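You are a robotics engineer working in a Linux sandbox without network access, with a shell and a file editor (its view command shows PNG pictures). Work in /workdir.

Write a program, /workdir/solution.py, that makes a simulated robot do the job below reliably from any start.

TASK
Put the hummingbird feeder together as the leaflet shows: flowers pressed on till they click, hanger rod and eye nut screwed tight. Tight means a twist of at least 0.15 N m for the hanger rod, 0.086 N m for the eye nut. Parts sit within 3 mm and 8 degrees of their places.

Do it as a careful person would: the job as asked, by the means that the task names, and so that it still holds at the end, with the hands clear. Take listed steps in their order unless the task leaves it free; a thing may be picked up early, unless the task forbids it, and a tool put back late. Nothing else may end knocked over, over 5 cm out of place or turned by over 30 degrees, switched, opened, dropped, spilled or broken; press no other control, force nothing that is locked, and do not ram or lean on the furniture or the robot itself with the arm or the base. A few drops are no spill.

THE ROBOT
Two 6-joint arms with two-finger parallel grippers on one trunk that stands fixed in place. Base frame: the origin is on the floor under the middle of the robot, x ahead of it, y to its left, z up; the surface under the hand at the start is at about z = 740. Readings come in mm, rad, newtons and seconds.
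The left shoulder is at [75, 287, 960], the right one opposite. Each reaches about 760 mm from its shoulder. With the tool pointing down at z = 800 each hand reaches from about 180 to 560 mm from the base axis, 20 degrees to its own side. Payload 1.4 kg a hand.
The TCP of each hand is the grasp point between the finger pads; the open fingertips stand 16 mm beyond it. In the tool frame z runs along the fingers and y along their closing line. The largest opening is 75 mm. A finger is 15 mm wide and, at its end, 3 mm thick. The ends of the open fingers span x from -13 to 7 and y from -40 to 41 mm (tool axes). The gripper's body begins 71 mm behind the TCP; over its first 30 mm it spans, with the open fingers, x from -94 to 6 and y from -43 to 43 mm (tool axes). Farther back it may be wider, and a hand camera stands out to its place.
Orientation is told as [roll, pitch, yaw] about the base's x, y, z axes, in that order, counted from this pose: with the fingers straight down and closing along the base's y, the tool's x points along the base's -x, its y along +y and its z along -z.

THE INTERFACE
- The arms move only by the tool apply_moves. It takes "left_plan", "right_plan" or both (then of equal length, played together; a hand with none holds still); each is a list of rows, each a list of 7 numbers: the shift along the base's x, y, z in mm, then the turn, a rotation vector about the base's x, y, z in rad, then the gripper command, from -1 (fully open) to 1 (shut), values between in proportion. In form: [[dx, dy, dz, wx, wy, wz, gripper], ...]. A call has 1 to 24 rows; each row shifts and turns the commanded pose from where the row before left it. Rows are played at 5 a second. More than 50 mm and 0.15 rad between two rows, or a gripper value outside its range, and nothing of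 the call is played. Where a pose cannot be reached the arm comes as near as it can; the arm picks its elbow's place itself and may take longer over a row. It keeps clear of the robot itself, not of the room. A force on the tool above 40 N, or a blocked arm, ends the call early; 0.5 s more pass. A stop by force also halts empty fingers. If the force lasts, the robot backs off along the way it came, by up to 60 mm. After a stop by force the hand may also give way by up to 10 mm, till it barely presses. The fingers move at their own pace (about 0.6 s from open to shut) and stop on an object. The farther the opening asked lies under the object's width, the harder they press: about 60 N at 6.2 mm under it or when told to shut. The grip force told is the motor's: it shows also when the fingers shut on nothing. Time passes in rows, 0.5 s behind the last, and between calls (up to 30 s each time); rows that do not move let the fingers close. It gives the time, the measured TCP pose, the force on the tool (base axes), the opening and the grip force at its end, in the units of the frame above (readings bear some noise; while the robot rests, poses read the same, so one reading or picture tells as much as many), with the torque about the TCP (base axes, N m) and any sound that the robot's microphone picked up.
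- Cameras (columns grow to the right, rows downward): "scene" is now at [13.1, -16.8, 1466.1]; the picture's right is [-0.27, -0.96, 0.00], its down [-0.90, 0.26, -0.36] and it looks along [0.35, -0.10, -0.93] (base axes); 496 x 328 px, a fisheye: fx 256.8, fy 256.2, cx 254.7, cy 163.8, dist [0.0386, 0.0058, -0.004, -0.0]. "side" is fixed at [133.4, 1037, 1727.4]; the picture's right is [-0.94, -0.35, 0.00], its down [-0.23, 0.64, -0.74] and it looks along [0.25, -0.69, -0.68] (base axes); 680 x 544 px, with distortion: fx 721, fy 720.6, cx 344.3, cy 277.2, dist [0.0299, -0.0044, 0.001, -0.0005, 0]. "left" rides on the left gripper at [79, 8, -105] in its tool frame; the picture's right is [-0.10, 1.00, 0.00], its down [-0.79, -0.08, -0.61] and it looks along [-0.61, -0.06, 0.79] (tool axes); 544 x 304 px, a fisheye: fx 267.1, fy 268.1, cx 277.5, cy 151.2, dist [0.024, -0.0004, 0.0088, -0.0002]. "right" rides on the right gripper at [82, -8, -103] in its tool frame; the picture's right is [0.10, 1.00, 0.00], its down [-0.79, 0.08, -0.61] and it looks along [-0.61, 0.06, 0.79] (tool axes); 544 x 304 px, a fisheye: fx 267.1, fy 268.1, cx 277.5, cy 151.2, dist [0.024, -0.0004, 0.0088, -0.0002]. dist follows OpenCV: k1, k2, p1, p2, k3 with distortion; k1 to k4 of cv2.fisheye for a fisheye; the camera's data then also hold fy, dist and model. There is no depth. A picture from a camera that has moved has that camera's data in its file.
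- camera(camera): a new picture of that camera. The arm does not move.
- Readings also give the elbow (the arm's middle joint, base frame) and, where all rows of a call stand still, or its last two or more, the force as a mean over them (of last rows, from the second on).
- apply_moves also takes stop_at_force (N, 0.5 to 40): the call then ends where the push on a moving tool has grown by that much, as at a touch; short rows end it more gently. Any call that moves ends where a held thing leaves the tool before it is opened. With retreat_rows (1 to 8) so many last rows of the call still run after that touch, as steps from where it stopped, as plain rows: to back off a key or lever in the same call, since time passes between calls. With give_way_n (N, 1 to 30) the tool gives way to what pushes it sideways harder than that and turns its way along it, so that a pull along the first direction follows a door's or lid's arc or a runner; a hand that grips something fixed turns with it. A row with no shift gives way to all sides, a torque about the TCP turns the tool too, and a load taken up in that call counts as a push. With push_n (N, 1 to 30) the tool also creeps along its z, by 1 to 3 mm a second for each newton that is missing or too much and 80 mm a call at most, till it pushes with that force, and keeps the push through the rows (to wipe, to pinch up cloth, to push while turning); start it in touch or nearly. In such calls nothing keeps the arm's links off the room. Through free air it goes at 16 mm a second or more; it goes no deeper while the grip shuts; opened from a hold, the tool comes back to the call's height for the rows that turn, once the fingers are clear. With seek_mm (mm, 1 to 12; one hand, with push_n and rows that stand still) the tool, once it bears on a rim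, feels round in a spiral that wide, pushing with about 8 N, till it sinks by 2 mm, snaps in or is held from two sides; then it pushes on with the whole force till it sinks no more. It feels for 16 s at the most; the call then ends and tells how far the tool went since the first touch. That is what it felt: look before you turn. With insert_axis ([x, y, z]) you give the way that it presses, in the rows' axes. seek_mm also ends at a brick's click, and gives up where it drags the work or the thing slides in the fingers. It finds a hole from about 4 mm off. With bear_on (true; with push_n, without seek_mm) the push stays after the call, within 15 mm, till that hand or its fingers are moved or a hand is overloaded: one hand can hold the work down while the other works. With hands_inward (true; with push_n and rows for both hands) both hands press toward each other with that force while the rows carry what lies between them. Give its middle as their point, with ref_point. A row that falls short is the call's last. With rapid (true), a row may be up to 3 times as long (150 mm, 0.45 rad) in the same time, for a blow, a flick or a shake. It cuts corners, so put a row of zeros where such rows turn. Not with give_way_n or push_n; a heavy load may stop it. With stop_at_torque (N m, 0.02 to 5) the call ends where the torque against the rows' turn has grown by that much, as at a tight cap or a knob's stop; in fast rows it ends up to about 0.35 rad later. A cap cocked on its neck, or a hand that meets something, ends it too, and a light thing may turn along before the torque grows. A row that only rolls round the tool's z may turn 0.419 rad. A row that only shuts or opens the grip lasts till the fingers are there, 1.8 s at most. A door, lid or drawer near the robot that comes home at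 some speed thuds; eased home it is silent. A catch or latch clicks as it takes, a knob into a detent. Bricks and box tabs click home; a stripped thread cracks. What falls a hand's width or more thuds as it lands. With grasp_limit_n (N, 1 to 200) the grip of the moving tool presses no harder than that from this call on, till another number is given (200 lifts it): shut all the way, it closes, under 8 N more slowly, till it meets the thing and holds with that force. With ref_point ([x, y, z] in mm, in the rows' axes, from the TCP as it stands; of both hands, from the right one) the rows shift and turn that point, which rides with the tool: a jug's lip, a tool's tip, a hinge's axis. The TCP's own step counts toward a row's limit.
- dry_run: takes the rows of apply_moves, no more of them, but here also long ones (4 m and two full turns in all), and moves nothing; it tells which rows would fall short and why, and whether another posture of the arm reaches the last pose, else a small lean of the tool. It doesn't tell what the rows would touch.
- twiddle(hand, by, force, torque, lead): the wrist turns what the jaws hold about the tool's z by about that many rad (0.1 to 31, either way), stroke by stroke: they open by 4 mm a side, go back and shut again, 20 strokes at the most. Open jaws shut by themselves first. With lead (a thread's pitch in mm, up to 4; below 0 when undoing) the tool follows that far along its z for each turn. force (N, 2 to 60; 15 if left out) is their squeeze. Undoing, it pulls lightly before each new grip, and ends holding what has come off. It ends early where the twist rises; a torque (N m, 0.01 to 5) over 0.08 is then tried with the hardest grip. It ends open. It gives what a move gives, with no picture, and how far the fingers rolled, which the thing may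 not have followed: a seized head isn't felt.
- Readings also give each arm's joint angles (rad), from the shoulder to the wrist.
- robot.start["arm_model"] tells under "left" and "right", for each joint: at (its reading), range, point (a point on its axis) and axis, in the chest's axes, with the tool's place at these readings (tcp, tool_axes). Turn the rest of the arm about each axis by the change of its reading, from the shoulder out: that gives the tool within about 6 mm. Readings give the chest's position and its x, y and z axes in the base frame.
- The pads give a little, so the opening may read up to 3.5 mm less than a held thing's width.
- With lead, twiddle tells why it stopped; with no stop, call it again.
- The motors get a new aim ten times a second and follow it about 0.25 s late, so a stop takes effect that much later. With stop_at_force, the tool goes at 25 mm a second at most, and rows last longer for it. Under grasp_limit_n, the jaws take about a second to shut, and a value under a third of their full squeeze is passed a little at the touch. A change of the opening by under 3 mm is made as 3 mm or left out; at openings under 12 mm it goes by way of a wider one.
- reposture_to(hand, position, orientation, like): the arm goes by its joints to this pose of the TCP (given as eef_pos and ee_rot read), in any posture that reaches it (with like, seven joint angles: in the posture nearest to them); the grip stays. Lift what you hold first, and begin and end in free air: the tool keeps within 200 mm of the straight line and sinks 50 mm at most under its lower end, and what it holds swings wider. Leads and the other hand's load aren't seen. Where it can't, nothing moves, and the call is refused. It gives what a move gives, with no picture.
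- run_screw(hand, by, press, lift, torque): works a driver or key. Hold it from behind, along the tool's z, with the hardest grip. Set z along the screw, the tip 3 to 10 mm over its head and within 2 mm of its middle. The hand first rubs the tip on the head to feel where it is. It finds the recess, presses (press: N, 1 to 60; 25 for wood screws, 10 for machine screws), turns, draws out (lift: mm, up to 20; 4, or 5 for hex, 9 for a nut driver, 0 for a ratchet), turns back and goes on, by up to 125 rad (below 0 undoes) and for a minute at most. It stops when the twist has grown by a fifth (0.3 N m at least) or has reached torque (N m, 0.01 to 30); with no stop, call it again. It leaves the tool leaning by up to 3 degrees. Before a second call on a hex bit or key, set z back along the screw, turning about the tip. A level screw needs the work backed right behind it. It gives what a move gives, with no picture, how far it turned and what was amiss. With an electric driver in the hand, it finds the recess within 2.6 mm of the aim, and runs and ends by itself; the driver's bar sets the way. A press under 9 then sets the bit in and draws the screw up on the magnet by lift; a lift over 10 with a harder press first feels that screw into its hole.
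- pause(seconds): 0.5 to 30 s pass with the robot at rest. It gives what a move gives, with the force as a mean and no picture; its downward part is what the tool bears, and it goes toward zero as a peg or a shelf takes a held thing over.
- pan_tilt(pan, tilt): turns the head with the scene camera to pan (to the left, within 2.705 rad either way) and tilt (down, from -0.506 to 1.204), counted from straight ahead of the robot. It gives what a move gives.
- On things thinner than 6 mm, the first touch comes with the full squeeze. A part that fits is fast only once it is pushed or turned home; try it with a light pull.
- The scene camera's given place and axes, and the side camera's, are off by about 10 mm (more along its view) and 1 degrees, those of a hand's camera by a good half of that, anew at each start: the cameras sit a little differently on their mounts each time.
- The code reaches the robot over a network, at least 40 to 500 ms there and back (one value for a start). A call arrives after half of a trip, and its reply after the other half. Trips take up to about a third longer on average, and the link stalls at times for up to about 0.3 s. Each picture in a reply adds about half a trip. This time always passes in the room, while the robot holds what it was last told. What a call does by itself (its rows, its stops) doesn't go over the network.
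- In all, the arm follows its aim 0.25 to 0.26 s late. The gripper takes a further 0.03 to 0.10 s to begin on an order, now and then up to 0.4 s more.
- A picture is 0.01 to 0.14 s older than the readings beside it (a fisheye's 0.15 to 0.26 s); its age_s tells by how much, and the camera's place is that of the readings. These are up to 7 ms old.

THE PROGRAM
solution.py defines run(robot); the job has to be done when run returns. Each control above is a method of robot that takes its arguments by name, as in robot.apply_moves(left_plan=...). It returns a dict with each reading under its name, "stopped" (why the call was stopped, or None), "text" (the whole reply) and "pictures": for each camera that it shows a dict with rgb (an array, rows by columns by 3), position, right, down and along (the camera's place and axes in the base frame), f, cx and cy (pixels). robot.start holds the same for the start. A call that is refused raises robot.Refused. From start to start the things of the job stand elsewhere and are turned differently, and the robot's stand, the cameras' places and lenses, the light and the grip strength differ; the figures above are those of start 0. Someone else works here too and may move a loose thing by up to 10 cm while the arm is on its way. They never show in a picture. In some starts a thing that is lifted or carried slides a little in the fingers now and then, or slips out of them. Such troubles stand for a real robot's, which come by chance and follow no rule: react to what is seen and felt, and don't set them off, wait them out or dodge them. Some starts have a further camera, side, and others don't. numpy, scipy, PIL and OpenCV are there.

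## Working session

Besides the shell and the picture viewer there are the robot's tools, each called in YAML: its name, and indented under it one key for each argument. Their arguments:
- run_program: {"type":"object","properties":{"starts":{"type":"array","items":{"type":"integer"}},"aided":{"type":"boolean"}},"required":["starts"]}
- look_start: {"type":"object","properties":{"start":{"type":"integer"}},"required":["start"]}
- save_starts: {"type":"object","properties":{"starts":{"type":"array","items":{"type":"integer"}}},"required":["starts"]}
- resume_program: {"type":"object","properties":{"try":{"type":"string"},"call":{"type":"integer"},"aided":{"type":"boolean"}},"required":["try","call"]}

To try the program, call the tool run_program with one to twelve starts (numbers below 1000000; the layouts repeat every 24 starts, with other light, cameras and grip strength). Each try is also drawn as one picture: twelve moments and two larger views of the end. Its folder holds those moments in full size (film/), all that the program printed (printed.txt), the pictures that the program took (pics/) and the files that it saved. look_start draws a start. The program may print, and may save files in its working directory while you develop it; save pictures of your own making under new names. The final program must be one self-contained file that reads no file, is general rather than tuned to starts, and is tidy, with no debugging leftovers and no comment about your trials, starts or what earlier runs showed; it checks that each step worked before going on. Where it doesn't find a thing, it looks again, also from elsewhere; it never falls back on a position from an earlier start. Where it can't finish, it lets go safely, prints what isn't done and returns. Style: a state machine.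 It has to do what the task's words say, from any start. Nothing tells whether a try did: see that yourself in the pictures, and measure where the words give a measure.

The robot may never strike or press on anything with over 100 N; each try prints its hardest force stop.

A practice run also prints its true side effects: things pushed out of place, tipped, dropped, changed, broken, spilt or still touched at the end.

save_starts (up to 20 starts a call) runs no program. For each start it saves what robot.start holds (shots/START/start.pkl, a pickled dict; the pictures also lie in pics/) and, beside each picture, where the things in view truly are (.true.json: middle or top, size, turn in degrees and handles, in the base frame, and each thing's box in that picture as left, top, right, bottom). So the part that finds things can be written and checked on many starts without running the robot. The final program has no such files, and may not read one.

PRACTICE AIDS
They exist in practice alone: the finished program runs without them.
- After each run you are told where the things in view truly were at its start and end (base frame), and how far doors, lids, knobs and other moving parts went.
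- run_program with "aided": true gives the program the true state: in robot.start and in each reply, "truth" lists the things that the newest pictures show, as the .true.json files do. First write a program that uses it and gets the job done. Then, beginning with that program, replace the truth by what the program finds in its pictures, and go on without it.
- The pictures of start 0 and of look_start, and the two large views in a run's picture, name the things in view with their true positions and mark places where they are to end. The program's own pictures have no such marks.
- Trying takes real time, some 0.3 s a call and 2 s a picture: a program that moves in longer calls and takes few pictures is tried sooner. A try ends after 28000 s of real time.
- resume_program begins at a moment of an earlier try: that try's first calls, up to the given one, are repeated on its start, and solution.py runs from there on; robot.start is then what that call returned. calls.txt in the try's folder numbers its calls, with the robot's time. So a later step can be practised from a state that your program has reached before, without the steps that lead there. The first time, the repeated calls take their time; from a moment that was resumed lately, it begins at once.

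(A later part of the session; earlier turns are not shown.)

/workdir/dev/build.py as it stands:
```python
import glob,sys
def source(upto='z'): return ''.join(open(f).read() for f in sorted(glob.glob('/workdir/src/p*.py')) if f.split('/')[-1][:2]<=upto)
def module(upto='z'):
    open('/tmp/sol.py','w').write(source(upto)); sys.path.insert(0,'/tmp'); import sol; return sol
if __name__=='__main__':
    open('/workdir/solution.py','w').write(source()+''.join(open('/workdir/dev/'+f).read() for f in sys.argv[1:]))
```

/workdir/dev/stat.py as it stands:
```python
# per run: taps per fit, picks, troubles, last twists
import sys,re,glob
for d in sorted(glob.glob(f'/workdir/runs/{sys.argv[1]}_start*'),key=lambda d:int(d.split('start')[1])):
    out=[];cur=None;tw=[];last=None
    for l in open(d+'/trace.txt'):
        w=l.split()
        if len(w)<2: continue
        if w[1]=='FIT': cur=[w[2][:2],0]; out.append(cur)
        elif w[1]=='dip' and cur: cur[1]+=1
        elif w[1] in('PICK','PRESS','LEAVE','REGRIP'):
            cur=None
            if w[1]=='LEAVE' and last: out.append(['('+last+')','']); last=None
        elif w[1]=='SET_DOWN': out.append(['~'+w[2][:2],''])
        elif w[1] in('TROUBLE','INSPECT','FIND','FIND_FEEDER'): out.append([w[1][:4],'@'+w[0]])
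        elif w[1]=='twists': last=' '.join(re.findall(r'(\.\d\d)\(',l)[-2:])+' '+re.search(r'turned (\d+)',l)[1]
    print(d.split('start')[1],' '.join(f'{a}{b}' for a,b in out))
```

```bash
cd /workdir && head -32 runs/022_start48/trace.txt | cut -c1-200; cat src/p5_sight.py
```

```text
 243 PRESS flow2 t=414
 244    !! ["right hand out of reach, approached as far as the arm can: row 4 (row 4: the arm would meet the robot's body; short by 5.0 mm and 0.017 rad)"] None
 245 TROUBLE Trouble('the right arm has fallen short')
 245 RECOVER flow2 t=416
 247   fingers 40.0 40.0 0.1 rel 0.13 -0.74 h 8.30 tilt -0 -4
 248   glide [-1.3 -2.6 -3.9] rel 0.13 -0.74 h 8.30 tilt -0 -4 [0.2, 0.1, -2.8]
 249   look right 0.0s  +1   rel 0.07 -0.98 h 8.15 tilt 0 -3
 249 REGRIP flow2 t=422
 251   look right 0.1s cove:0.73/76/1.5 flow2:0.72/81/1.6 +3   rel 0.01 0.40 h 8.70 tilt -1 -5
 254   look right 0.1s cove:0.79/69/1.2 flow2:0.81/86/0.7 +3   rel 0.09 0.31 h 8.83 tilt -1 -4
 255   glide [-0.9 -0.6  0.1] rel 0.09 0.31 h 8.83 tilt -1 -4 [0.0, 0.5, 1.1]
 256   look right 0.1s cove:0.83/63/1.2 flow2:0.77/101/0.1 +3   rel 0.15 0.29 h 8.86 tilt -2 -4
 257   settled [-0.5  0.3  0.3  0.8 -0.8  5.4] rel 0.15 0.29 h 8.86 tilt -2 -4
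 258   fingers 0.0 25.6 35.9 rel 0.15 0.29 h 8.86 tilt -2 -4
 258 PRESS flow2 t=436
 259   push 10 rel 0.32 0.26 h 7.60 tilt -2 -4 [-1.6, -3.1, 7.7]
 260    !! ['heard: snap'] None
 260   push 16 rel 0.02 0.04 h 5.99 tilt -1 -2 [-1.6, -1.8, 12.2]
 261 LEAVE flow2 t=441
 262   fingers 40.0 39.6 0.2 rel 0.37 0.05 h 6.87 tilt -2 -2
 264   look right 0.1s cove:0.74/74/0.8 flow2:0.80/70/0.8 +3   rel 0.13 0.23 h 7.40 tilt -3 -1
 264 PICK flow4 t=445 right rest 0 hold [ 0.   0.  17.5] lean 0.60 cant 0.00 cost 1.2
 267   look right 0.1s flow4:0.79/100/3.0 +1   
 270   look right 0.0s flow4:0.88/108/1.9 +1   
 271   glide [-1.   2.3 -0.3]  [-8.8, 0.5, 0.3]
 272   look right 0.0s flow4:0.74/127/2.5 +1   
 280   settled [ 0.4 -0.3 -0.6 -1.5  7.4 -3. ] 
 281   fingers 0.0 25.8 35.2 
 282   glide [1.2 0.9 6. ]  [-0.8, -0.2, -2.6]
 283   look right 0.0s flow4:0.84/82/1.1 +1  inhand [ 8.2 -0.1 21.3] [-572.     7.4 -820.2] 
 283 SET_DOWN flow4 t=473
 283   berth [ 490 -280] [ 5.6  1.1 -8.2]


# ---------------------------------------------------------------- finding and following the parts

GRID = 4.0
PLANE = np.stack(np.meshgrid(np.arange(-120, 1000, GRID), np.arange(-880, 880, GRID), indexing="ij"), -1)
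WITHIN_REACH = ((np.hypot(PLANE[..., 0] - 60, abs(PLANE[..., 1]) - 300) < 840)
                & ((PLANE[..., 0] > 195) | (abs(PLANE[..., 1]) > 460)))
RESTING = np.array([1, 1, 0, 0, 0, 0])
FIRM = np.array([0, 0, 0.1, 0.002, 0.002, 0])
SPIN = np.array([0, 0, 0, 0, 0, 1])
SLIDE = np.array([2, 0.3, 3, 0.02, 0.1, 0.03])
GOOD_FIT = 0.5


def table_map(view, camera, image, height):
    """An image seen from straight above, for what lies at this height over the table; 0 where it is hidden."""
    uv = view.project(act(inv(camera), np.dstack([PLANE, np.full(PLANE.shape[:2], TABLE_Z + height)])))
    return sample(image, uv) * view.shows(uv)


def from_above(camera, spot):
    """Whether a camera looks down on a spot steeply enough to tell how far off it is."""
    return unit(camera[:3, 3] - [*spot, TABLE_Z])[2] > 0.45


def mean_over(image, mask):
    return cv2.filter2D(np.float32(image), -1, np.float32(mask) / mask.sum(), borderType=cv2.BORDER_CONSTANT)


def offsets(extent):
    steps = np.arange(-int(extent / GRID), int(extent / GRID) + 1) * GRID
    return np.stack(np.meshgrid(steps, steps, indexing="ij"), -1)


def band(inner, outer):
    distance = np.linalg.norm(offsets(outer), axis=-1)
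    return (distance >= inner) & (distance <= outer)


class Sight:
    """Turns pictures into knowledge of the world."""

    def __init__(self, world):
        self.world = world
        self.disproved = []
        self.table_colour = dict.fromkeys(("scene", *SIDES), np.log([103.0, 148.0, 147.0]))

    def view(self, name, picture, opening=None):
        view = View(picture, self.table_colour[name])
        view.name, self.table_colour[name] = name, view.table_colour
        if name not in SIDES:
            view.told = pose(np.array([picture[axis] for axis in ("right", "down", "along")]).T, picture["position"])
            self.world.P[World.HEAD, World.HEAD] += np.diag([1.0] * 3 + [0.002 ** 2] * 3)
        elif opening is not None:
            hide_hand(view, inv(self.world.chains[name].mount()), opening)
        return view

    def locate_camera(self, view, opening):
        """Finds the camera's place on the hand from the empty fingers."""
        world, side = self.world, view.name
        still = np.zeros((6, len(world.P)))
        mount = world.chains[side].mount(), world.rows(world.mount_slot(side), np.eye(6))
        T, H = world.relative(mount, (pose(), still))
        fit = Fit(view, lambda now: finger_outline(view, now, opening), T, H @ world.P @ H.T)
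        if fit.score > GOOD_FIT:
            world.absorb(H, fit.info, fit.pull)
        return fit.score > GOOD_FIT

    def around(self, camera, body, T):
        """The solids of the other things that may overlap this part in the picture."""
        centre, solids = act(T, body.kind.middle), []
        if self.world.block is not None and not body.socketed:
            solids.append((BLOCK, inv(camera) @ self.world.block))
        for other in self.world.known():
            M = inv(camera) @ self.world.pose(other)
            middle = act(M, other.kind.middle)
            room = body.kind.span / norm(centre) + other.kind.span / norm(middle)
            apart = other is not body and not (other.buried and body.extras)
            if apart and norm(unit(middle) - unit(centre)) < 1.3 * room:
                solids += placed(other.shape(norm(middle) < 330), M)
        return solids

    def fit(self, view, camera, body, T, covariance):
        distance = norm(act(T, body.kind.middle))
        spacing = max(2 * distance / view.focal[0], body.kind.radius / 14)
        shape, others = body.shape(distance < 330 or body.kind is not FLOWER), self.around(camera, body, T)
        return Fit(view, lambda now: outline(view, shape, now, others, spacing), T, covariance)

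    def observe(self, view, body, doubt=None):
        """Fits a part near where it is expected, with this further doubt, and learns from it if it is there.

        Returns True if it is, False if it is plainly not, and None if the picture can't tell.
        """
        world = self.world
        camera = world.camera_frame(view)
        T, H = world.relative(camera, world.body_frame(body))
        further = np.zeros((6, 6)) if doubt is None else H @ doubt
        fit = self.fit(view, camera[0], body, T, H @ world.P @ H.T + further @ further.T)
        distance = norm(act(T, body.kind.middle))
        plain = distance < 330 and fit.count > 25
        if fit.score < GOOD_FIT or fit.surprise > 5.5:
            return False if plain else None
        world.absorb_fit(H, fit, doubt)
        body.sure |= plain and from_above(camera[0], world.pose(body)[:2, 3])
        if body.turn_matters and not body.turn_known and distance < (230 if body.kind is FLOWER else 380):
            self.find_turn(view, body)
        return True

    def find_turn(self, view, body):
        """Tries all turns of a part's spokes, pegs or petals against the picture."""
        kind, camera = body.kind, self.world.camera_frame(view)[0]
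        T = inv(camera) @ self.world.pose(body)
        pixel = norm(T[:3, 3]) / view.focal[0]
        count = int(kind.period * 0.75 * kind.radius / (1.6 * pixel)) + 3
        angles = (np.arange(count) - count // 2) * kind.period / count
        details = [lathe for lathe in kind.full + body.extras if norm(lathe.T[:2, 3]) > 1]
        others = self.around(camera, body, T) + placed([lathe for lathe in kind.full if lathe not in details], T)
        scores = np.zeros(count)
        for k, angle in enumerate(angles):
            turned = T @ pose(rot_z(angle))
            line = outline(view, details, turned, others, 2.5 * pixel)
            if len(line.points) > 15:
                offset, clear = find_edges(view, line, view.project(act(turned, line.points)), 1.6)
                scores[k] = np.mean(clear * np.exp(-0.5 * offset ** 2))
        if scores.max() > max(0.1, 1.6 * np.median(scores)):
            body.T = body.T @ pose(rot_z(angles[scores.argmax()]))
            body.turn_known = True
            self.world.blur(self.world.doubt([body], SPIN * kind.period / count, axes=body.T[:3, :3]))
            self.observe(view, body)

    def track(self, view, first=()):
        """Follows the given parts and the loose ones that are near enough; returns those that were seen."""
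        world = self.world
        eye = inv(world.camera_frame(view)[0])
        sizes = {}
        for body in world.known():
            middle = act(eye @ world.pose(body), body.kind.middle)
            size = view.focal[0] * body.kind.span / norm(middle)
            inside = (abs(view.project(middle) - view.size / 2) < view.size / 2 + size).all()
            if inside and (body in first or not body.fitted and (size > 11 or view.name not in SIDES)):
                sizes[body] = size * (1 + body.sure) * (1 + 2 * (body in first))
        near = sorted(sizes, key=sizes.get, reverse=True)
        seen = [body for body in near if self.follow(view, body)]
        built = [body for body in near if body in world.built()]
        if not set(built) & set(seen) and any(self.follow_feeder(view, body, 9) for body in built):
            seen += [body for body in built if self.follow(view, body)]
        return seen

    def follow_feeder(self, view, body, spread):
        """Finds a fitted part again though all that is built may have been pushed about so far."""
        return self.observe(view, body, self.world.doubt(self.world.built(), spread * (RESTING + 0.01 * SPIN)))

    def follow(self, view, body):
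        """Finds a part again though it may have slid in the fingers or been pushed; a loose one may get lost."""
        world = self.world
        if body.hand:
            return any(self.observe(view, body, world.doubt([body], spread * SLIDE, np.zeros(3))) for spread in (1, 3))
        if body.fitted:
            return self.follow_feeder(view, body, 1)
        lying = abs(body.T[2, 2]) < 0.5
        if lying and not body.sure and norm(world.camera_frame(view)[0][:3, 3] - body.T[:3, 3]) < 330:
            body.lost = True
            self.search(view, [body])
            body.lost = False
        for spread in (1, 9):
            pushed = world.doubt([body], spread * (RESTING + SPIN * (0.03 if lying else 0.01)))
            seen = self.observe(view, body, np.hstack([pushed, world.hand_doubt(view.name)]))
            if seen is not False:
                return seen
        self.give_up(body)
        return False

    def give_up(self, body):
        """Notes that a loose part is not where it was thought to be."""
        body.lost = True
        if not body.sure:
            self.disproved.append(act(body.T, body.kind.middle)[:2])

    def seeds(self, view, camera, body):
        """Places on the table, within the arms' reach, that have this part's colour and size."""
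        kind = body.kind
        height = 12 if kind.radius < 30 else min(20, 0.6 * kind.height)
        own, wood, ground = (table_map(view, camera, image, height) for image in (
            view.colour[kind.colour], view.colour[WOOD], view.colour[TABLE] + view.glare * (kind.colour != WHITE)))
        patch = band(66, 96) if kind is RING else band(0, 0.9 * min(kind.radius, 13 if kind is NUT else 99))
        rim = band(1.2 * kind.radius + 4, 1.2 * kind.radius + 24)
        match = (mean_over(own, patch) - 0.6 * mean_over(own, rim)) * (mean_over(ground + wood, rim) > 0.35)
        if kind.colour in (YELLOW, BRASS):
            on_wood = mean_over(wood, band(12, 24))
            match *= (on_wood > 0.25) if body.socketed else (on_wood < 0.25) & (mean_over(wood, patch) < 0.12)
        match *= WITHIN_REACH
        peaks = (match > 0.12) & (match == cv2.dilate(match, np.uint8(band(0, max(22, kind.radius)))))
        return PLANE[peaks][np.argsort(-match[peaks])[:10]]

    def guess(self, view, camera, body, spot, rest, turn):
        """The score and pose of a part if it lies in this way at about this spot."""
        kind, eye = body.kind, inv(camera)
        tilt, height = kind.rests[rest]
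        R = rot_z(turn) @ rot_x(tilt)
        core = R @ UP * 12
        T = eye @ pose(R, [spot[0] - core[0], spot[1] - core[1], TABLE_Z + height + 5 * body.socketed])
        H = self.world.camera_frame(view)[1][2]
        G = both(eye[:3, :3]) @ lever(-core) * [5, 5, 0.5 + math.sqrt(H @ self.world.P @ H), 0.01, 0.01, 0.2]
        fit = self.fit(view, camera, body, T, G @ G.T)
        T = nudged(T, fit.step)
        covered, brightness = overlap(view, body.shape(), T, self.around(camera, body, T), kind)
        score = (fit.score * min(1, fit.count / 14) + covered) / 2
        if kind is FLOWER:
            score *= np.clip(1.15 + 2 * brightness, 0.55, 1)
        seen = camera @ T
        R = rot_z(rotvec(seen[:3, :3] @ R.T)[2]) @ R
        return score, pose(R, [*seen[:2, 3], TABLE_Z + height + 5 * body.socketed]), rest

    def options(self, view, camera, body, any_rest):
        """The likely poses of a lost part in the picture, each with its score."""
        kind = body.kind
        body.turn_known = kind is NUT
        ways = [(rest, k * PI / 6) for rest in (range(len(kind.rests)) if any_rest else [body.rest])
                for k in range(12 if abs(math.sin(kind.rests[rest][0])) > 0.5 else 6 if kind is NUT else 1)]
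        for spot in self.seeds(view, camera, body):
            near = norm(camera[:3, 3] - [*spot, TABLE_Z]) < 380
            disproved = not near and any(norm(spot - other) < 25 for other in self.disproved)
            if from_above(camera, spot) and not disproved and not self.taken(camera, spot, kind):
                score, T, rest = max((self.guess(view, camera, body, spot, *way) for way in ways), key=lambda g: g[0])
                if score > (0.6 if kind is GUARD else 0.5 if near or kind.colour != BRASS else 0.33):
                    yield score, T, rest, kind

    def search(self, view, bodies, any_rest=False):
        """Looks all over the picture for lost parts, the least mistakable first; returns those that were found."""
        found = []
        for kinds in ((DISH,), (RING, COVER, GUARD, MOAT), (ROD,), (FLOWER, NUT)):
            camera = self.world.camera_frame(view)[0]
            wanted = {body.kind: body for body in bodies if body.kind in kinds}.values()
            options = [option for body in wanted for option in self.options(view, camera, body, any_rest)]
            for _, T, rest, kind in sorted(options, key=lambda option: -option[0]):
                body = next((b for b in bodies if b.kind is kind and b.lost), None)
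                if body and not self.taken(camera, act(T, kind.middle)[:2], kind):
                    self.adopt(view, body, T, rest)
                    found.append(body)
        return found

    def adopt(self, view, body, T, rest):
        world = self.world
        world.place(body, T, 25 * RESTING + FIRM)
        body.rest, body.sure, body.turn_known = rest, False, body.kind is NUT
        if abs(T[2, 2]) < 0.5 or body.kind is NUT:
            world.blur(world.doubt([body], [0, 0, 0.3, 0.01, 0.01, 0.2]))
            world.blur(world.doubt([body], 0.1 * SPIN, axes=T[:3, :3]))
        seen, H = world.relative(world.camera_frame(view), world.body_frame(body))
        world.require(skew(unit(seen[:3, 3])) @ H[:3], np.zeros(3), norm(seen[:3, 3]) / view.focal[0])
        self.observe(view, body)

    def taken(self, camera, spot, kind):
        """Whether a known part stands at this spot or covers it in the picture."""
        sight_line = np.linspace([*spot, TABLE_Z + 12], camera[:3, 3], 200)
        for other in self.world.known():
            T = self.world.pose(other)
            gap = norm(act(T, other.kind.middle)[:2] - spot)
            if not other.hand and gap < max(22, 0.8 * min(kind.radius, other.kind.radius) + 0.5 * other.kind.radius):
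                return True
            if other.kind.colour in (kind.colour, BRASS) and other.kind.distance(act(inv(T), sight_line)).min() < 4:
                return True
        return False
```

```bash
cd /workdir && python dev/build.py trace.py && cp -r src bak/src_023
```

```text
(no output)
```

run_program:
  starts: [73,74,76,77,79,80,82,85,88,91,93,95]

```text
start 73: the program ran to its end; ended at 1659 s after 892 calls; force stops 3, the hardest at 46 N; side effects: none; picture: runs/023_start73/film.png
truly, at the start (base frame, mm): nectar dish middle [487.0, 57.0, 776.0], turned -96.0 degrees; perch ring middle [435.0, 281.0, 750.0], turned -110.0 degrees; feeder cover middle [301.0, 2.0, 752.0], turned 68.0 degrees; rain guard middle [389.0, 542.0, 757.0], turned 70.0 degrees; ant moat middle [665.0, 32.0, 752.0], turned 4.0 degrees; feeding flower middle [686.0, -98.0, 749.0], turned -149.0 degrees; feeding flower middle [563.0, -468.0, 749.0], turned -2.0 degrees; feeding flower middle [406.0, -196.0, 749.0], turned 28.0 degrees; feeding flower middle [568.0, -247.0, 749.0], turned 92.0 degrees; feeding flower middle [482.0, -131.0, 749.0], turned -115.0 degrees; hanger rod middle [606.0, 478.0, 797.0], turned -87.0 degrees; eye nut middle [652.0, 269.0, 748.0], turned 70.0 degrees
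truly, at the end (base frame, mm): nectar dish middle [302.0, -10.0, 776.0], turned -179.0 degrees; perch ring middle [303.0, -10.0, 774.0], turned 119.0 degrees; feeder cover middle [301.0, -10.0, 788.0], turned -30.0 degrees; rain guard middle [302.0, -10.0, 853.0], turned 31.0 degrees; ant moat middle [302.0, -10.0, 881.0], turned 8.0 degrees; feeding flower middle [297.0, 33.0, 794.0], turned -157.0 degrees; feeding flower middle [258.0, -1.0, 794.0], turned -83.0 degrees; feeding flower middle [279.0, -48.0, 794.0], turned -6.0 degrees; feeding flower middle [342.0, 8.0, 794.0], turned 119.0 degrees; feeding flower middle [331.0, -43.0, 794.0], turned 106.0 degrees; hanger rod middle [302.0, -10.0, 852.0], turned -139.0 degrees; eye nut middle [302.0, -10.0, 918.0], turned -173.0 degrees
Trouble: stopped in row 9 (left hand): the held thing left the tool; the commanded pose is now the measured one.
Trouble: stopped in row 11 (right hand): the force on the tool passed its limit at 42 N (the readings are from after the stop); the commanded pose is now the measured one.
Trouble: stopped in row 8 (right hand): the force on the tool passed its limit at 46 N (the readings are from after the stop); the commanded pose is now the measured one.
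Trouble: stopped in row 11 (right hand): the force on the tool passed its limit at 43 N (the readings are from after the stop); the commanded pose is now the measured one.
The feeder is put together.
real 2649s cpu 47s

start 74: the program ran to its end; ended at 1630 s after 834 calls; force stops 0; side effects: none; picture: runs/023_start74/film.png
truly, at the start (base frame, mm): nectar dish middle [561.0, -19.0, 776.0], turned -95.0 degrees; perch ring middle [471.0, 242.0, 750.0], turned -97.0 degrees; feeder cover middle [341.0, 4.0, 752.0], turned -167.0 degrees; rain guard middle [421.0, 502.0, 757.0], turned 104.0 degrees; ant moat middle [497.0, -314.0, 752.0], turned -178.0 degrees; feeding flower middle [246.0, -156.0, 749.0], turned 54.0 degrees; feeding flower middle [393.0, -248.0, 749.0], turned 80.0 degrees; feeding flower middle [657.0, -170.0, 749.0], turned -164.0 degrees; feeding flower middle [585.0, -231.0, 749.0], turned -113.0 degrees; feeding flower middle [453.0, -457.0, 749.0], turned -98.0 degrees; hanger rod middle [659.0, 377.0, 797.0], turned -78.0 degrees; eye nut middle [661.0, 185.0, 748.0], turned -46.0 degrees
truly, at the end (base frame, mm): nectar dish middle [300.0, 4.0, 776.0], turned -117.0 degrees; perch ring middle [301.0, 5.0, 774.0], turned -154.0 degrees; feeder cover middle [299.0, 4.0, 788.0], turned 146.0 degrees; rain guard middle [300.0, 5.0, 853.0], turned -49.0 degrees; ant moat middle [299.0, 4.0, 881.0], turned 161.0 degrees; feeding flower middle [342.0, -8.0, 794.0], turned 74.0 degrees; feeding flower middle [324.0, 41.0, 794.0], turned 38.0 degrees; feeding flower middle [258.0, -11.0, 794.0], turned -144.0 degrees; feeding flower middle [272.0, 39.0, 794.0], turned 25.0 degrees; feeding flower middle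 [301.0, -40.0, 794.0], turned -79.0 degrees; hanger rod middle [300.0, 4.0, 852.0], turned -104.0 degrees; eye nut middle [300.0, 4.0, 918.0], turned -165.0 degrees
Trouble: the flower can't be fitted as it is held.
Trouble: the flower can't be fitted as it is held.
Trouble: the flower can't be fitted as it is held.
The feeder is put together.
real 2565s cpu 45s

start 76: the program ran to its end; ended at 1532 s after 728 calls; force stops 0; side effects: none; picture: runs/023_start76/film.png
truly, at the start (base frame, mm): nectar dish middle [426.0, -44.0, 776.0], turned -91.0 degrees; perch ring middle [369.0, 199.0, 750.0], turned -176.0 degrees; feeder cover middle [500.0, -243.0, 752.0], turned -2.0 degrees; rain guard middle [345.0, 439.0, 757.0], turned -6.0 degrees; ant moat middle [392.0, -449.0, 752.0], turned -11.0 degrees; feeding flower middle [541.0, -107.0, 749.0], turned -51.0 degrees; feeding flower middle [345.0, -237.0, 749.0], turned 157.0 degrees; feeding flower middle [619.0, -36.0, 749.0], turned 176.0 degrees; feeding flower middle [629.0, -92.0, 749.0], turned -1.0 degrees; feeding flower middle [421.0, -354.0, 749.0], turned -5.0 degrees; hanger rod middle [568.0, 225.0, 797.0], turned -65.0 degrees; eye nut middle [603.0, 393.0, 748.0], turned -64.0 degrees; drilled block middle [580.0, 198.0, 746.0], turned -65.0 degrees
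truly, at the end (base frame, mm): nectar dish middle [298.0, 1.0, 776.0], turned -128.0 degrees; perch ring middle [299.0, 1.0, 774.0], turned 133.0 degrees; feeder cover middle [298.0, 1.0, 788.0], turned -14.0 degrees; rain guard middle [298.0, 0.0, 853.0], turned -154.0 degrees; ant moat middle [298.0, 0.0, 881.0], turned -29.0 degrees; feeding flower middle [332.0, 29.0, 794.0], turned -6.0 degrees; feeding flower middle [335.0, -23.0, 794.0], turned -159.0 degrees; feeding flower middle [282.0, 41.0, 794.0], turned 166.0 degrees; feeding flower middle [254.0, -2.0, 794.0], turned -137.0 degrees; feeding flower middle [287.0, -42.0, 794.0], turned -9.0 degrees; hanger rod middle [298.0, 1.0, 852.0], turned -155.0 degrees; eye nut middle [298.0, 1.0, 918.0], turned -5.0 degrees
The feeder is put together.
real 2460s cpu 43s

start 77: the program ran to its end; ended at 1597 s after 777 calls; force stops 0; side effects: none; picture: runs/023_start77/film.png
truly, at the start (base frame, mm): nectar dish middle [488.0, 7.0, 776.0], turned -91.0 degrees; perch ring middle [494.0, 206.0, 750.0], turned -87.0 degrees; feeder cover middle [532.0, -207.0, 752.0], turned -99.0 degrees; rain guard middle [382.0, 409.0, 757.0], turned -5.0 degrees; ant moat middle [625.0, -353.0, 752.0], turned 156.0 degrees; feeding flower middle [341.0, -101.0, 749.0], turned -24.0 degrees; feeding flower middle [369.0, -7.0, 749.0], turned 157.0 degrees; feeding flower middle [329.0, -238.0, 749.0], turned -25.0 degrees; feeding flower middle [335.0, -422.0, 749.0], turned -44.0 degrees; feeding flower middle [459.0, -483.0, 749.0], turned 155.0 degrees; hanger rod middle [699.0, 340.0, 797.0], turned -119.0 degrees; eye nut middle [694.0, 420.0, 748.0], turned 83.0 degrees
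truly, at the end (base frame, mm): nectar dish middle [301.0, 67.0, 776.0], turned -155.0 degrees; perch ring middle [301.0, 68.0, 774.0], turned -162.0 degrees; feeder cover middle [301.0, 67.0, 788.0], turned -58.0 degrees; rain guard middle [301.0, 68.0, 853.0], turned -112.0 degrees; ant moat middle [301.0, 67.0, 881.0], turned 81.0 degrees; feeding flower middle [267.0, 96.0, 794.0], turned -45.0 degrees; feeding flower middle [317.0, 108.0, 794.0], turned 71.0 degrees; feeding flower middle [264.0, 44.0, 794.0], turned -87.0 degrees; feeding flower middle [311.0, 25.0, 794.0], turned -8.0 degrees; feeding flower middle [345.0, 64.0, 794.0], turned -98.0 degrees; hanger rod middle [301.0, 67.0, 852.0], turned -115.0 degrees; eye nut middle [301.0, 67.0, 918.0], turned -169.0 degrees
Trouble: the flower can't be fitted as it is held.
The feeder is put together.
real 2499s cpu 45s

start 79: the program ran to its end; ended at 1572 s after 829 calls; force stops 0; side effects: none; picture: runs/023_start79/film.png
truly, at the start (base frame, mm): nectar dish middle [420.0, 45.0, 776.0], turned 111.0 degrees; perch ring middle [494.0, 277.0, 750.0], turned -80.0 degrees; feeder cover middle [512.0, -139.0, 752.0], turned -172.0 degrees; rain guard middle [554.0, 508.0, 757.0], turned 102.0 degrees; ant moat middle [344.0, -436.0, 752.0], turned -93.0 degrees; feeding flower middle [529.0, -270.0, 749.0], turned 133.0 degrees; feeding flower middle [271.0, -185.0, 749.0], turned -98.0 degrees; feeding flower middle [563.0, 18.0, 749.0], turned -139.0 degrees; feeding flower middle [346.0, -271.0, 749.0], turned -122.0 degrees; feeding flower middle [505.0, -331.0, 749.0], turned 145.0 degrees; hanger rod middle [702.0, 373.0, 797.0], turned -108.0 degrees; eye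 nut middle [584.0, 102.0, 748.0], turned -61.0 degrees
truly, at the end (base frame, mm): nectar dish middle [300.0, 5.0, 776.0], turned 4.0 degrees; perch ring middle [301.0, 5.0, 774.0], turned 155.0 degrees; feeder cover middle [300.0, 5.0, 788.0], turned 83.0 degrees; rain guard middle [300.0, 5.0, 853.0], turned 65.0 degrees; ant moat middle [300.0, 5.0, 881.0], turned -41.0 degrees; feeding flower middle [268.0, 35.0, 794.0], turned -60.0 degrees; feeding flower middle [308.0, -38.0, 794.0], turned -119.0 degrees; feeding flower middle [344.0, -1.0, 794.0], turned 148.0 degrees; feeding flower middle [319.0, 45.0, 794.0], turned -152.0 degrees; feeding flower middle [261.0, -16.0, 794.0], turned 94.0 degrees; hanger rod middle [300.0, 5.0, 852.0], turned -156.0 degrees; eye nut middle [300.0, 5.0, 918.0], turned -79.0 degrees
Trouble: the right arm has fallen short.
Trouble: the right arm has fallen short.
Trouble: the right arm has fallen short.
The feeder is put together.
real 2478s cpu 55s

start 80: the program ran to its end; ended at 1781 s after 781 calls; force stops 0; side effects: none; picture: runs/023_start80/film.png
truly, at the start (base frame, mm): nectar dish middle [316.0, 41.0, 776.0], turned 102.0 degrees; perch ring middle [424.0, 278.0, 750.0], turned -18.0 degrees; feeder cover middle [633.0, -351.0, 752.0], turned 33.0 degrees; rain guard middle [422.0, 494.0, 757.0], turned -173.0 degrees; ant moat middle [489.0, -209.0, 752.0], turned 85.0 degrees; feeding flower middle [586.0, -185.0, 749.0], turned 157.0 degrees; feeding flower middle [621.0, -130.0, 749.0], turned -26.0 degrees; feeding flower middle [519.0, -109.0, 749.0], turned 133.0 degrees; feeding flower middle [403.0, -374.0, 749.0], turned 112.0 degrees; feeding flower middle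 [478.0, 12.0, 749.0], turned 34.0 degrees; hanger rod middle [605.0, 359.0, 797.0], turned -94.0 degrees; eye nut middle [584.0, -13.0, 748.0], turned 18.0 degrees; drilled block middle [603.0, 329.0, 746.0], turned -94.0 degrees
truly, at the end (base frame, mm): nectar dish middle [330.0, 32.0, 776.0], turned 30.0 degrees; perch ring middle [330.0, 32.0, 774.0], turned -119.0 degrees; feeder cover middle [330.0, 32.0, 788.0], turned 12.0 degrees; rain guard middle [330.0, 32.0, 853.0], turned -174.0 degrees; ant moat middle [330.0, 32.0, 881.0], turned 3.0 degrees; feeding flower middle [292.0, 10.0, 794.0], turned 81.0 degrees; feeding flower middle [297.0, 62.0, 794.0], turned -16.0 degrees; feeding flower middle [348.0, 72.0, 794.0], turned 169.0 degrees; feeding flower middle [339.0, -11.0, 794.0], turned 132.0 degrees; feeding flower middle [374.0, 27.0, 794.0], turned 68.0 degrees; hanger rod middle [330.0, 32.0, 852.0], turned -125.0 degrees; eye nut middle [330.0, 32.0, 918.0], turned 17.0 degrees
Trouble: stopped in row 9 (left hand): the held thing left the tool; the commanded pose is now the measured one.
The feeder is put together.
real 2661s cpu 44s

start 82: the program ran to its end; ended at 1688 s after 884 calls; force stops 0; side effects: none; picture: runs/023_start82/film.png
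truly, at the start (base frame, mm): nectar dish middle [420.0, 99.0, 776.0], turned -9.0 degrees; perch ring middle [534.0, 304.0, 750.0], turned -94.0 degrees; feeder cover middle [411.0, -78.0, 752.0], turned 95.0 degrees; rain guard middle [387.0, 523.0, 757.0], turned 171.0 degrees; ant moat middle [641.0, 72.0, 752.0], turned -92.0 degrees; feeding flower middle [503.0, -217.0, 749.0], turned -39.0 degrees; feeding flower middle [569.0, -84.0, 749.0], turned -160.0 degrees; feeding flower middle [479.0, -399.0, 749.0], turned -120.0 degrees; feeding flower middle [355.0, -205.0, 749.0], turned -8.0 degrees; feeding flower middle [518.0, -273.0, 749.0], turned -40.0 degrees; hanger rod middle [764.0, 404.0, 797.0], turned -97.0 degrees; eye nut middle [583.0, 468.0, 748.0], turned 122.0 degrees
truly, at the end (base frame, mm): nectar dish middle [297.0, 94.0, 776.0], turned -103.0 degrees; perch ring middle [297.0, 96.0, 774.0], turned 142.0 degrees; feeder cover middle [297.0, 95.0, 788.0], turned 20.0 degrees; rain guard middle [296.0, 95.0, 853.0], turned 50.0 degrees; ant moat middle [296.0, 94.0, 881.0], turned -156.0 degrees; feeding flower middle [309.0, 137.0, 794.0], turned -60.0 degrees; feeding flower middle [341.0, 96.0, 794.0], turned 89.0 degrees; feeding flower middle [262.0, 68.0, 794.0], turned -157.0 degrees; feeding flower middle [312.0, 53.0, 794.0], turned 3.0 degrees; feeding flower middle [260.0, 119.0, 794.0], turned 41.0 degrees; hanger rod middle [297.0, 94.0, 852.0], turned -124.0 degrees; eye nut middle [297.0, 94.0, 918.0], turned 11.0 degrees
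Trouble: the flower can't be fitted as it is held.
Trouble: the flower can't be fitted as it is held.
Trouble: the flower can't be fitted as it is held.
Trouble: the flower can't be fitted as it is held.
Trouble: the flower can't be fitted as it is held.
The feeder is put together.
real 2614s cpu 48s

start 85: the program ran to its end; ended at 1697 s after 773 calls; force stops 0; side effects: none; picture: runs/023_start85/film.png
truly, at the start (base frame, mm): nectar dish middle [479.0, -59.0, 776.0], turned -178.0 degrees; perch ring middle [468.0, 132.0, 750.0], turned 2.0 degrees; feeder cover middle [302.0, -158.0, 752.0], turned 85.0 degrees; rain guard middle [308.0, 389.0, 757.0], turned 75.0 degrees; ant moat middle [514.0, -337.0, 752.0], turned 47.0 degrees; feeding flower middle [433.0, -526.0, 749.0], turned -91.0 degrees; feeding flower middle [666.0, -281.0, 749.0], turned -120.0 degrees; feeding flower middle [372.0, -377.0, 749.0], turned -91.0 degrees; feeding flower middle [525.0, -411.0, 749.0], turned -145.0 degrees; feeding flower middle [650.0, -438.0, 749.0], turned 180.0 degrees; hanger rod middle [597.0, 356.0, 797.0], turned -101.0 degrees; eye nut middle [616.0, -71.0, 748.0], turned 73.0 degrees
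truly, at the end (base frame, mm): nectar dish middle [306.0, 44.0, 776.0], turned 122.0 degrees; perch ring middle [307.0, 44.0, 774.0], turned -83.0 degrees; feeder cover middle [306.0, 45.0, 788.0], turned 26.0 degrees; rain guard middle [306.0, 45.0, 853.0], turned -31.0 degrees; ant moat middle [306.0, 45.0, 881.0], turned -13.0 degrees; feeding flower middle [267.0, 65.0, 794.0], turned -159.0 degrees; feeding flower middle [349.0, 51.0, 794.0], turned 158.0 degrees; feeding flower middle [325.0, 5.0, 794.0], turned -56.0 degrees; feeding flower middle [314.0, 88.0, 794.0], turned -100.0 degrees; feeding flower middle [274.0, 14.0, 794.0], turned 143.0 degrees; hanger rod middle [306.0, 44.0, 852.0], turned -135.0 degrees; eye nut middle [306.0, 44.0, 918.0], turned 11.0 degrees
Trouble: the flower can't be fitted as it is held.
The feeder is put together.
real 2570s cpu 43s

start 88: the program ran to its end; ended at 2009 s after 994 calls; force stops 0; side effects: none; picture: runs/023_start88/film.png
truly, at the start (base frame, mm): nectar dish middle [589.0, 186.0, 776.0], turned -1.0 degrees; perch ring middle [367.0, 303.0, 750.0], turned 72.0 degrees; feeder cover middle [324.0, -290.0, 752.0], turned -93.0 degrees; rain guard middle [465.0, 568.0, 757.0], turned 91.0 degrees; ant moat middle [415.0, -129.0, 752.0], turned 63.0 degrees; feeding flower middle [568.0, -180.0, 749.0], turned -4.0 degrees; feeding flower middle [442.0, 23.0, 749.0], turned -43.0 degrees; feeding flower middle [589.0, -43.0, 749.0], turned -40.0 degrees; feeding flower middle [436.0, -283.0, 749.0], turned -141.0 degrees; feeding flower middle [500.0, -246.0, 749.0], turned 77.0 degrees; hanger rod middle [645.0, 362.0, 797.0], turned -59.0 degrees; eye nut middle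 [721.0, 505.0, 748.0], turned -160.0 degrees; drilled block middle [660.0, 336.0, 746.0], turned -59.0 degrees
truly, at the end (base frame, mm): nectar dish middle [297.0, 93.0, 776.0], turned 162.0 degrees; perch ring middle [298.0, 93.0, 774.0], turned -126.0 degrees; feeder cover middle [298.0, 94.0, 788.0], turned 155.0 degrees; rain guard middle [297.0, 94.0, 853.0], turned 20.0 degrees; ant moat middle [297.0, 93.0, 881.0], turned -57.0 degrees; feeding flower middle [259.0, 72.0, 794.0], turned -177.0 degrees; feeding flower middle [306.0, 50.0, 794.0], turned -175.0 degrees; feeding flower middle [341.0, 88.0, 794.0], turned -172.0 degrees; feeding flower middle [265.0, 124.0, 794.0], turned 86.0 degrees; feeding flower middle [316.0, 133.0, 794.0], turned -20.0 degrees; hanger rod middle [297.0, 93.0, 852.0], turned 101.0 degrees; eye nut middle [297.0, 93.0, 918.0], turned -179.0 degrees
Trouble: the flower can't be fitted as it is held.
Trouble: the flower can't be fitted as it is held.
Trouble: the flower can't be fitted as it is held.
Trouble: the flower can't be fitted as it is held.
Trouble: the flower can't be fitted as it is held.
Trouble: the flower can't be fitted as it is held.
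Trouble: the flower can't be fitted as it is held.
Trouble: the flower can't be fitted as it is held.
Trouble: the flower can't be fitted as it is held.
Trouble: stopped in row 5 (left hand): the held thing left the tool; the commanded pose is now the measured one.
The feeder is put together.
real 2913s cpu 55s

start 91: the program ran to its end; ended at 1604 s after 947 calls; force stops 0; side effects: none; picture: runs/023_start91/film.png
truly, at the start (base frame, mm): nectar dish middle [418.0, -261.0, 776.0], turned -134.0 degrees; perch ring middle [543.0, -103.0, 750.0], turned -133.0 degrees; feeder cover middle [288.0, -362.0, 752.0], turned 51.0 degrees; rain guard middle [617.0, 110.0, 757.0], turned -50.0 degrees; ant moat middle [144.0, -607.0, 752.0], turned -116.0 degrees; feeding flower middle [224.0, -464.0, 749.0], turned -130.0 degrees; feeding flower middle [433.0, -420.0, 749.0], turned 116.0 degrees; feeding flower middle [244.0, -518.0, 749.0], turned 129.0 degrees; feeding flower middle [59.0, -636.0, 749.0], turned -28.0 degrees; feeding flower middle [427.0, -672.0, 749.0], turned -170.0 degrees; hanger rod middle [772.0, -153.0, 797.0], turned -118.0 degrees; eye nut middle [567.0, -324.0, 748.0], turned -126.0 degrees
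truly, at the end (base frame, mm): nectar dish middle [339.0, 3.0, 776.0], turned -92.0 degrees; perch ring middle [339.0, 1.0, 774.0], turned -139.0 degrees; feeder cover middle [338.0, 3.0, 788.0], turned 116.0 degrees; rain guard middle [617.0, 110.0, 757.0], turned -50.0 degrees; ant moat middle [144.0, -607.0, 752.0], turned -116.0 degrees; feeding flower middle [295.0, 10.0, 794.0], turned 22.0 degrees; feeding flower middle [332.0, 46.0, 794.0], turned 143.0 degrees; feeding flower middle [318.0, -36.0, 794.0], turned 156.0 degrees; feeding flower middle [59.0, -636.0, 749.0], turned -28.0 degrees; feeding flower middle [369.0, -29.0, 794.0], turned -166.0 degrees; hanger rod middle [772.0, -153.0, 797.0], turned -118.0 degrees; eye nut middle [567.0, -324.0, 748.0], turned -126.0 degrees
Trouble: the flower is nowhere to be seen.
Trouble: the flower is nowhere to be seen.
Trouble: the flower is nowhere to be seen.
Trouble: the flower is nowhere to be seen.
Trouble: the flower is nowhere to be seen.
Trouble: the flower is nowhere to be seen.
Trouble: the flower is nowhere to be seen.
Trouble: the flower is nowhere to be seen.
Trouble: the flower is nowhere to be seen.
Trouble: the flower is nowhere to be seen.
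Trouble: the flower is nowhere to be seen.
Trouble: the flower is nowhere to be seen.
Trouble: the flower is nowhere to be seen.
Not done: flower, hanger rod, rain guard, ant moat, eye nut.
real 1555s cpu 99s

start 93: the program ran to its end; ended at 653 s after 351 calls; force stops 0; side effects: none; picture: runs/023_start93/film.png
truly, at the start (base frame, mm): nectar dish middle [470.0, 111.0, 776.0], turned -94.0 degrees; perch ring middle [388.0, 344.0, 750.0], turned -93.0 degrees; feeder cover middle [246.0, 12.0, 752.0], turned -3.0 degrees; rain guard middle [470.0, 558.0, 757.0], turned 116.0 degrees; ant moat middle [402.0, -395.0, 752.0], turned 26.0 degrees; feeding flower middle [762.0, -144.0, 749.0], turned -28.0 degrees; feeding flower middle [352.0, -6.0, 749.0], turned 51.0 degrees; feeding flower middle [603.0, -199.0, 749.0], turned -27.0 degrees; feeding flower middle [528.0, -249.0, 749.0], turned -161.0 degrees; feeding flower middle [498.0, -144.0, 749.0], turned -64.0 degrees; hanger rod middle [638.0, 499.0, 797.0], turned -54.0 degrees; eye nut middle [646.0, 324.0, 748.0], turned -134.0 degrees
truly, at the end (base frame, mm): nectar dish middle [295.0, 6.0, 776.0], turned -117.0 degrees; perch ring middle [295.0, 7.0, 774.0], turned -137.0 degrees; feeder cover middle [294.0, 6.0, 788.0], turned -12.0 degrees; rain guard middle [470.0, 558.0, 757.0], turned 116.0 degrees; ant moat middle [402.0, -395.0, 752.0], turned 26.0 degrees; feeding flower middle [776.0, -141.0, 749.0], turned -18.0 degrees; feeding flower middle [332.0, -16.0, 794.0], turned 61.0 degrees; feeding flower middle [250.0, 1.0, 794.0], turned 53.0 degrees; feeding flower middle [276.0, 46.0, 794.0], turned -95.0 degrees; feeding flower middle [327.0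, 35.0, 794.0], turned 49.0 degrees; hanger rod middle [638.0, 499.0, 797.0], turned -54.0 degrees; eye nut middle [646.0, 324.0, 748.0], turned -134.0 degrees
Trouble: the fingers have not closed on the flower.
Trouble: no hand can get at the flower.
Trouble: no hand can get at the flower.
Trouble: no hand can get at the flower.
Trouble: no hand can get at the flower.
Trouble: no hand can get at the flower.
Trouble: no hand can get at the flower.
Trouble: no hand can get at the flower.
Trouble: no hand can get at the flower.
Trouble: no hand can get at the flower.
Not done: flower, hanger rod, rain guard, ant moat, eye nut.
real 640s cpu 30s

start 95: the program ran to its end; ended at 1461 s after 739 calls; force stops 0; side effects: none; picture: runs/023_start95/film.png
truly, at the start (base frame, mm): nectar dish middle [349.0, 83.0, 776.0], turned -18.0 degrees; perch ring middle [469.0, 319.0, 750.0], turned -68.0 degrees; feeder cover middle [294.0, -291.0, 752.0], turned -176.0 degrees; rain guard middle [462.0, 553.0, 757.0], turned 162.0 degrees; ant moat middle [517.0, 35.0, 752.0], turned -89.0 degrees; feeding flower middle [406.0, -101.0, 749.0], turned 84.0 degrees; feeding flower middle [571.0, -75.0, 749.0], turned 111.0 degrees; feeding flower middle [534.0, 137.0, 749.0], turned 175.0 degrees; feeding flower middle [467.0, -209.0, 749.0], turned -17.0 degrees; feeding flower middle [647.0, -118.0, 749.0], turned -40.0 degrees; hanger rod middle [715.0, 427.0, 797.0], turned -63.0 degrees; eye nut middle [675.0, 540.0, 748.0], turned -61.0 degrees
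truly, at the end (base frame, mm): nectar dish middle [306.0, 18.0, 776.0], turned -75.0 degrees; perch ring middle [306.0, 19.0, 774.0], turned -160.0 degrees; feeder cover middle [305.0, 18.0, 788.0], turned -176.0 degrees; rain guard middle [305.0, 19.0, 853.0], turned 111.0 degrees; ant moat middle [305.0, 18.0, 881.0], turned -58.0 degrees; feeding flower middle [346.0, 35.0, 794.0], turned -14.0 degrees; feeding flower middle [282.0, -19.0, 794.0], turned 57.0 degrees; feeding flower middle [302.0, 62.0, 794.0], turned 126.0 degrees; feeding flower middle [262.0, 29.0, 794.0], turned -130.0 degrees; feeding flower middle [333.0, -16.0, 794.0], turned -15.0 degrees; hanger rod middle [305.0, 18.0, 852.0], turned -64.0 degrees; eye nut middle [305.0, 18.0, 918.0], turned -167.0 degrees
The feeder is put together.
real 2380s cpu 42s
```

```bash
cd /workdir; python dev/stat.py 023 | cut -c1-300; grep -B5 -A3 "passed its limit" runs/023_start73/trace.txt | grep -v TROUBLE | cut -c1-200; grep -B4 -A2 "out of reach" runs/023_start79/trace.txt | cut -c1-220
```

```text
73 ~co ~di TROU@65 ~di ri1 co1 fl3 fl1 fl1 INSP@275 ~fl TROU@304 ~fl TROU@310 ~fl TROU@323 ~fl fl1 ~fl fl1 ~ro ro1 (.26 .32 39) gu1 ~mo mo1 ~nu ~nu nu1 (.25 .21 38)
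74 ~co ~di ri1 co1 fl1 fl1 fl1 ~fl fl0 TROU@270 ~fl fl0 TROU@293 ~fl fl0 TROU@317 ~fl fl1 fl1 ~ro ro1 (.32 .36 38) gu1 mo1 ~nu nu1 (.21 .25 38)
76 ~di ri1 co1 fl1 fl1 ~fl fl1 ~fl fl1 fl1 ro2 (.31 .39 38) gu1 mo1 ~nu ~nu nu1 (.17 .29 39)
77 ~fl ~di ri1 co1 fl0 TROU@145 ~fl fl1 fl1 fl1 fl1 fl1 INSP@305 ~ro ro1 (.32 .35 38) gu1 ~mo mo1 ~nu ~nu nu1 (.23 .22 38)
79 ~di ri1 co1 fl1 ~fl fl1 fl1 fl0 TROU@244 ~fl fl0 TROU@272 ~fl fl0 TROU@303 ~fl fl1 fl1 INSP@384 ~ro ro1 (.33 .31 38) ~gu gu1 mo1 ~nu nu1 (.27 .27 38)
80 ri1 ~co co1 fl1 fl1 ~fl fl1 ~fl fl1 fl1 ~ro ro1 (.28 .31 38) TROU@500 gu1 mo2 ~nu ~nu nu1 (.26 .27 38)
82 ~di ri1 co1 fl1 ~fl fl1 fl1 fl0 TROU@241 ~fl fl0 TROU@261 ~fl fl0 TROU@285 ~fl fl0 TROU@306 ~fl fl0 TROU@327 ~fl fl1 fl1 INSP@399 ~ro ro1 (.09 .28 39) gu1 ~mo mo1 ~nu ~nu nu1 (.20 .36 38)
85 ~di ri1 co1 fl1 ~fl fl1 fl1 fl0 TROU@247 ~fl fl1 ~fl fl1 ~ro ro1 (.37 .37 39) gu1 mo1 ~nu ~nu nu1 (.24 .25 38)
88 ~di ri1 co1 fl1 ~fl fl1 fl0 TROU@223 ~fl fl0 TROU@249 ~fl fl0 TROU@272 ~fl fl0 TROU@295 ~fl fl0 TROU@318 ~fl fl0 TROU@341 ~fl fl0 TROU@362 ~fl fl0 TROU@381 ~fl fl0 TROU@405 ~fl fl1 fl1 fl1 ~ro ro1 (.28 .32 42) gu1 mo1 ~nu TROU@767 ~nu INSP@807 ~nu nu1 (.24 .24 38)
91 ~di ri1 co1 fl1 fl1 fl1 fl1 FIND@238 TROU@291 FIND@294 TROU@345 FIND@348 TROU@400 FIND@403 TROU@454 FIND@457 TROU@508 FIND@511 TROU@562 FIND@565 TROU@617 FIND@620 TROU@672 FIND@675 TROU@725 FIND@728 TROU@780 FIND@783 TROU@835 FIND@838 TROU@888 FIND@891 TROU@943
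93 ~co ~fl ~di ri1 co1 fl1 fl1 fl1 ~fl fl1 INSP@290 TROU@308 INSP@312 TROU@315 TROU@318 TROU@321 INSP@324 TROU@326 TROU@329 INSP@332 TROU@334 TROU@337 TROU@340 INSP@343 TROU@346
95 ~di ri1 co1 fl1 fl1 fl1 ~fl fl1 ~fl fl1 INSP@309 ~ro ro2 (.28 .37 38) gu1 mo1 ~nu nu1 (.26 .25 38)
 292   look right 0.0s flow3:0.58/81/0.8 +3  inhand [13.1 -0.1 16. ] [-729.2    1.4 -684.3] 
 292 SET_DOWN flow3 t=472
 292   berth [ 470 -140] [ 6.8  2.5 -6.8]
 295   look right 0.1s flow3:0.52/80/3.3 +4  inhand [17.1 -0.1 13.1] [-891.6    0.2 -452.9] 
 302   settled [  7.6   0.5  -5.4   2.6 -32.2 -16.1] 
 303    !! ['stops so far: 1, the hardest at 42 N'] stopped in row 11 (right hand): the force on the tool passed its limit at 42 N (the readings are from after the stop); the commanded pose is now the
 304 RECOVER flow3 t=495
 305    !! ['stops so far: 1, the hardest at 42 N'] None
 306    !! ['stops so far: 1, the hardest at 42 N'] None
 306   glide [-3.3 -0.4 -3.4]  [2.2, -0.1, -3.1]
 306 SET_DOWN flow3 t=498
 306   berth [ 470 -140] [ 8.4  3.1 -4.5]
 307    !! ['stops so far: 1, the hardest at 42 N'] None
 308   look right 0.1s flow3:0.64/83/1.8 +3  inhand [15.5  0.2 15. ] [-912.3  -13.7 -409.4] 
 309    !! ['stops so far: 2, the hardest at 46 N'] stopped in row 8 (right hand): the force on the tool passed its limit at 46 N (the readings are from after the stop); the commanded pose is now the 
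 310 RECOVER flow3 t=503
 311    !! ['stops so far: 2, the hardest at 46 N'] None
 312    !! ['stops so far: 2, the hardest at 46 N'] None
--
 318    !! ['stops so far: 2, the hardest at 46 N'] None
 319    !! ['stops so far: 2, the hardest at 46 N'] None
 320    !! ['stops so far: 2, the hardest at 46 N'] None
 321    !! ['stops so far: 2, the hardest at 46 N'] None
 321   settled [  3.6   0.5  -7.6  -0.6 -24.8   3.8] 
 322    !! ['stops so far: 3, the hardest at 46 N'] stopped in row 11 (right hand): the force on the tool passed its limit at 43 N (the readings are from after the stop); the commanded pose is now the
 323 RECOVER flow3 t=521
 324    !! ['stops so far: 3, the hardest at 46 N'] None
 325    !! ['stops so far: 3, the hardest at 46 N'] None
 236   look right 0.1s flow2:0.85/62/0.8 +2  inhand [ 1.3  0.1 23.5] [  -8.1  -12.7 -999.9] 
 236 FIT flow2 t=386
 239   look right 1.7s cove:0.86/40/2.0 flow2:0.78/60/0.4 +2  inhand [ 1.3  0.1 23.7] [  -9.9  -15.5 -999.8] rel -1.06 -0.92 h 27.25 tilt 4 2
 242   look right 0.1s cove:0.78/114/0.8 flow2:0.81/61/1.1 +2  inhand [ 1.2  0.1 23.7] [  -1.2  -10.7 -999.9] rel -0.63 -0.90 h 17.34 tilt 8 15
 243    !! ['right hand out of reach, approached as far as the arm can: row 1 (row 1: joint 6 at its end (1 is at the shoulder); short by 13.0 mm and 0.052 rad)'] None
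 244 TROUBLE Trouble('the right arm has fallen short')
 244 RECOVER flow2 t=401
--
 264   look right 0.1s flow2:0.78/58/0.4 +2  inhand [ 0.1 -0.1 23.6] [    7.8    -2.  -1000. ] 
 264 FIT flow2 t=435
 267   look right 1.7s cove:0.90/37/1.6 flow2:0.83/50/0.8 +2  inhand [ 0.  -0.1 23.8] [  14.2    2.1 -999.9] rel 1.66 -1.42 h 28.43 tilt 5 11
 270   look right 0.1s cove:0.78/112/1.5 flow2:0.80/57/0.8 +2  inhand [ 0.1 -0.1 23.8] [  10.     6.  -999.9] rel -1.27 -1.17 h 17.87 tilt 7 3
 271    !! ['right hand out of reach, approached as far as the arm can: row 1 (row 1: joint 6 at its end (1 is at the shoulder); short by 7.0 mm and 0.07 rad)'] None
 272 TROUBLE Trouble('the right arm has fallen short')
 272 RECOVER flow2 t=452
--
 296   look right 0.0s flow2:0.79/57/0.6 +2  inhand [ 1.3  0.1 24.3] [    0.7    -2.2 -1000. ] 
 296 FIT flow2 t=491
 298   look right 1.6s cove:0.80/42/1.7 flow2:0.79/51/0.8 +2  inhand [ 1.3  0.2 24.3] [  -3.4   -9.6 -999.9] rel 0.83 -1.61 h 29.00 tilt -6 1
 301   look right 0.1s cove:0.77/117/2.7 flow2:0.78/55/0.2 +2  inhand [ 1.3  0.2 24.3] [  -2.3  -11.  -999.9] rel 1.54 -0.14 h 19.17 tilt 0 6
 302    !! ['right hand out of reach, approached as far as the arm can: row 1 (row 1: joint 6 at its end (1 is at the shoulder); short by 3.0 mm and 0.017 rad)'] None
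 303 TROUBLE Trouble('the right arm has fallen short')
 303 RECOVER flow2 t=504
```

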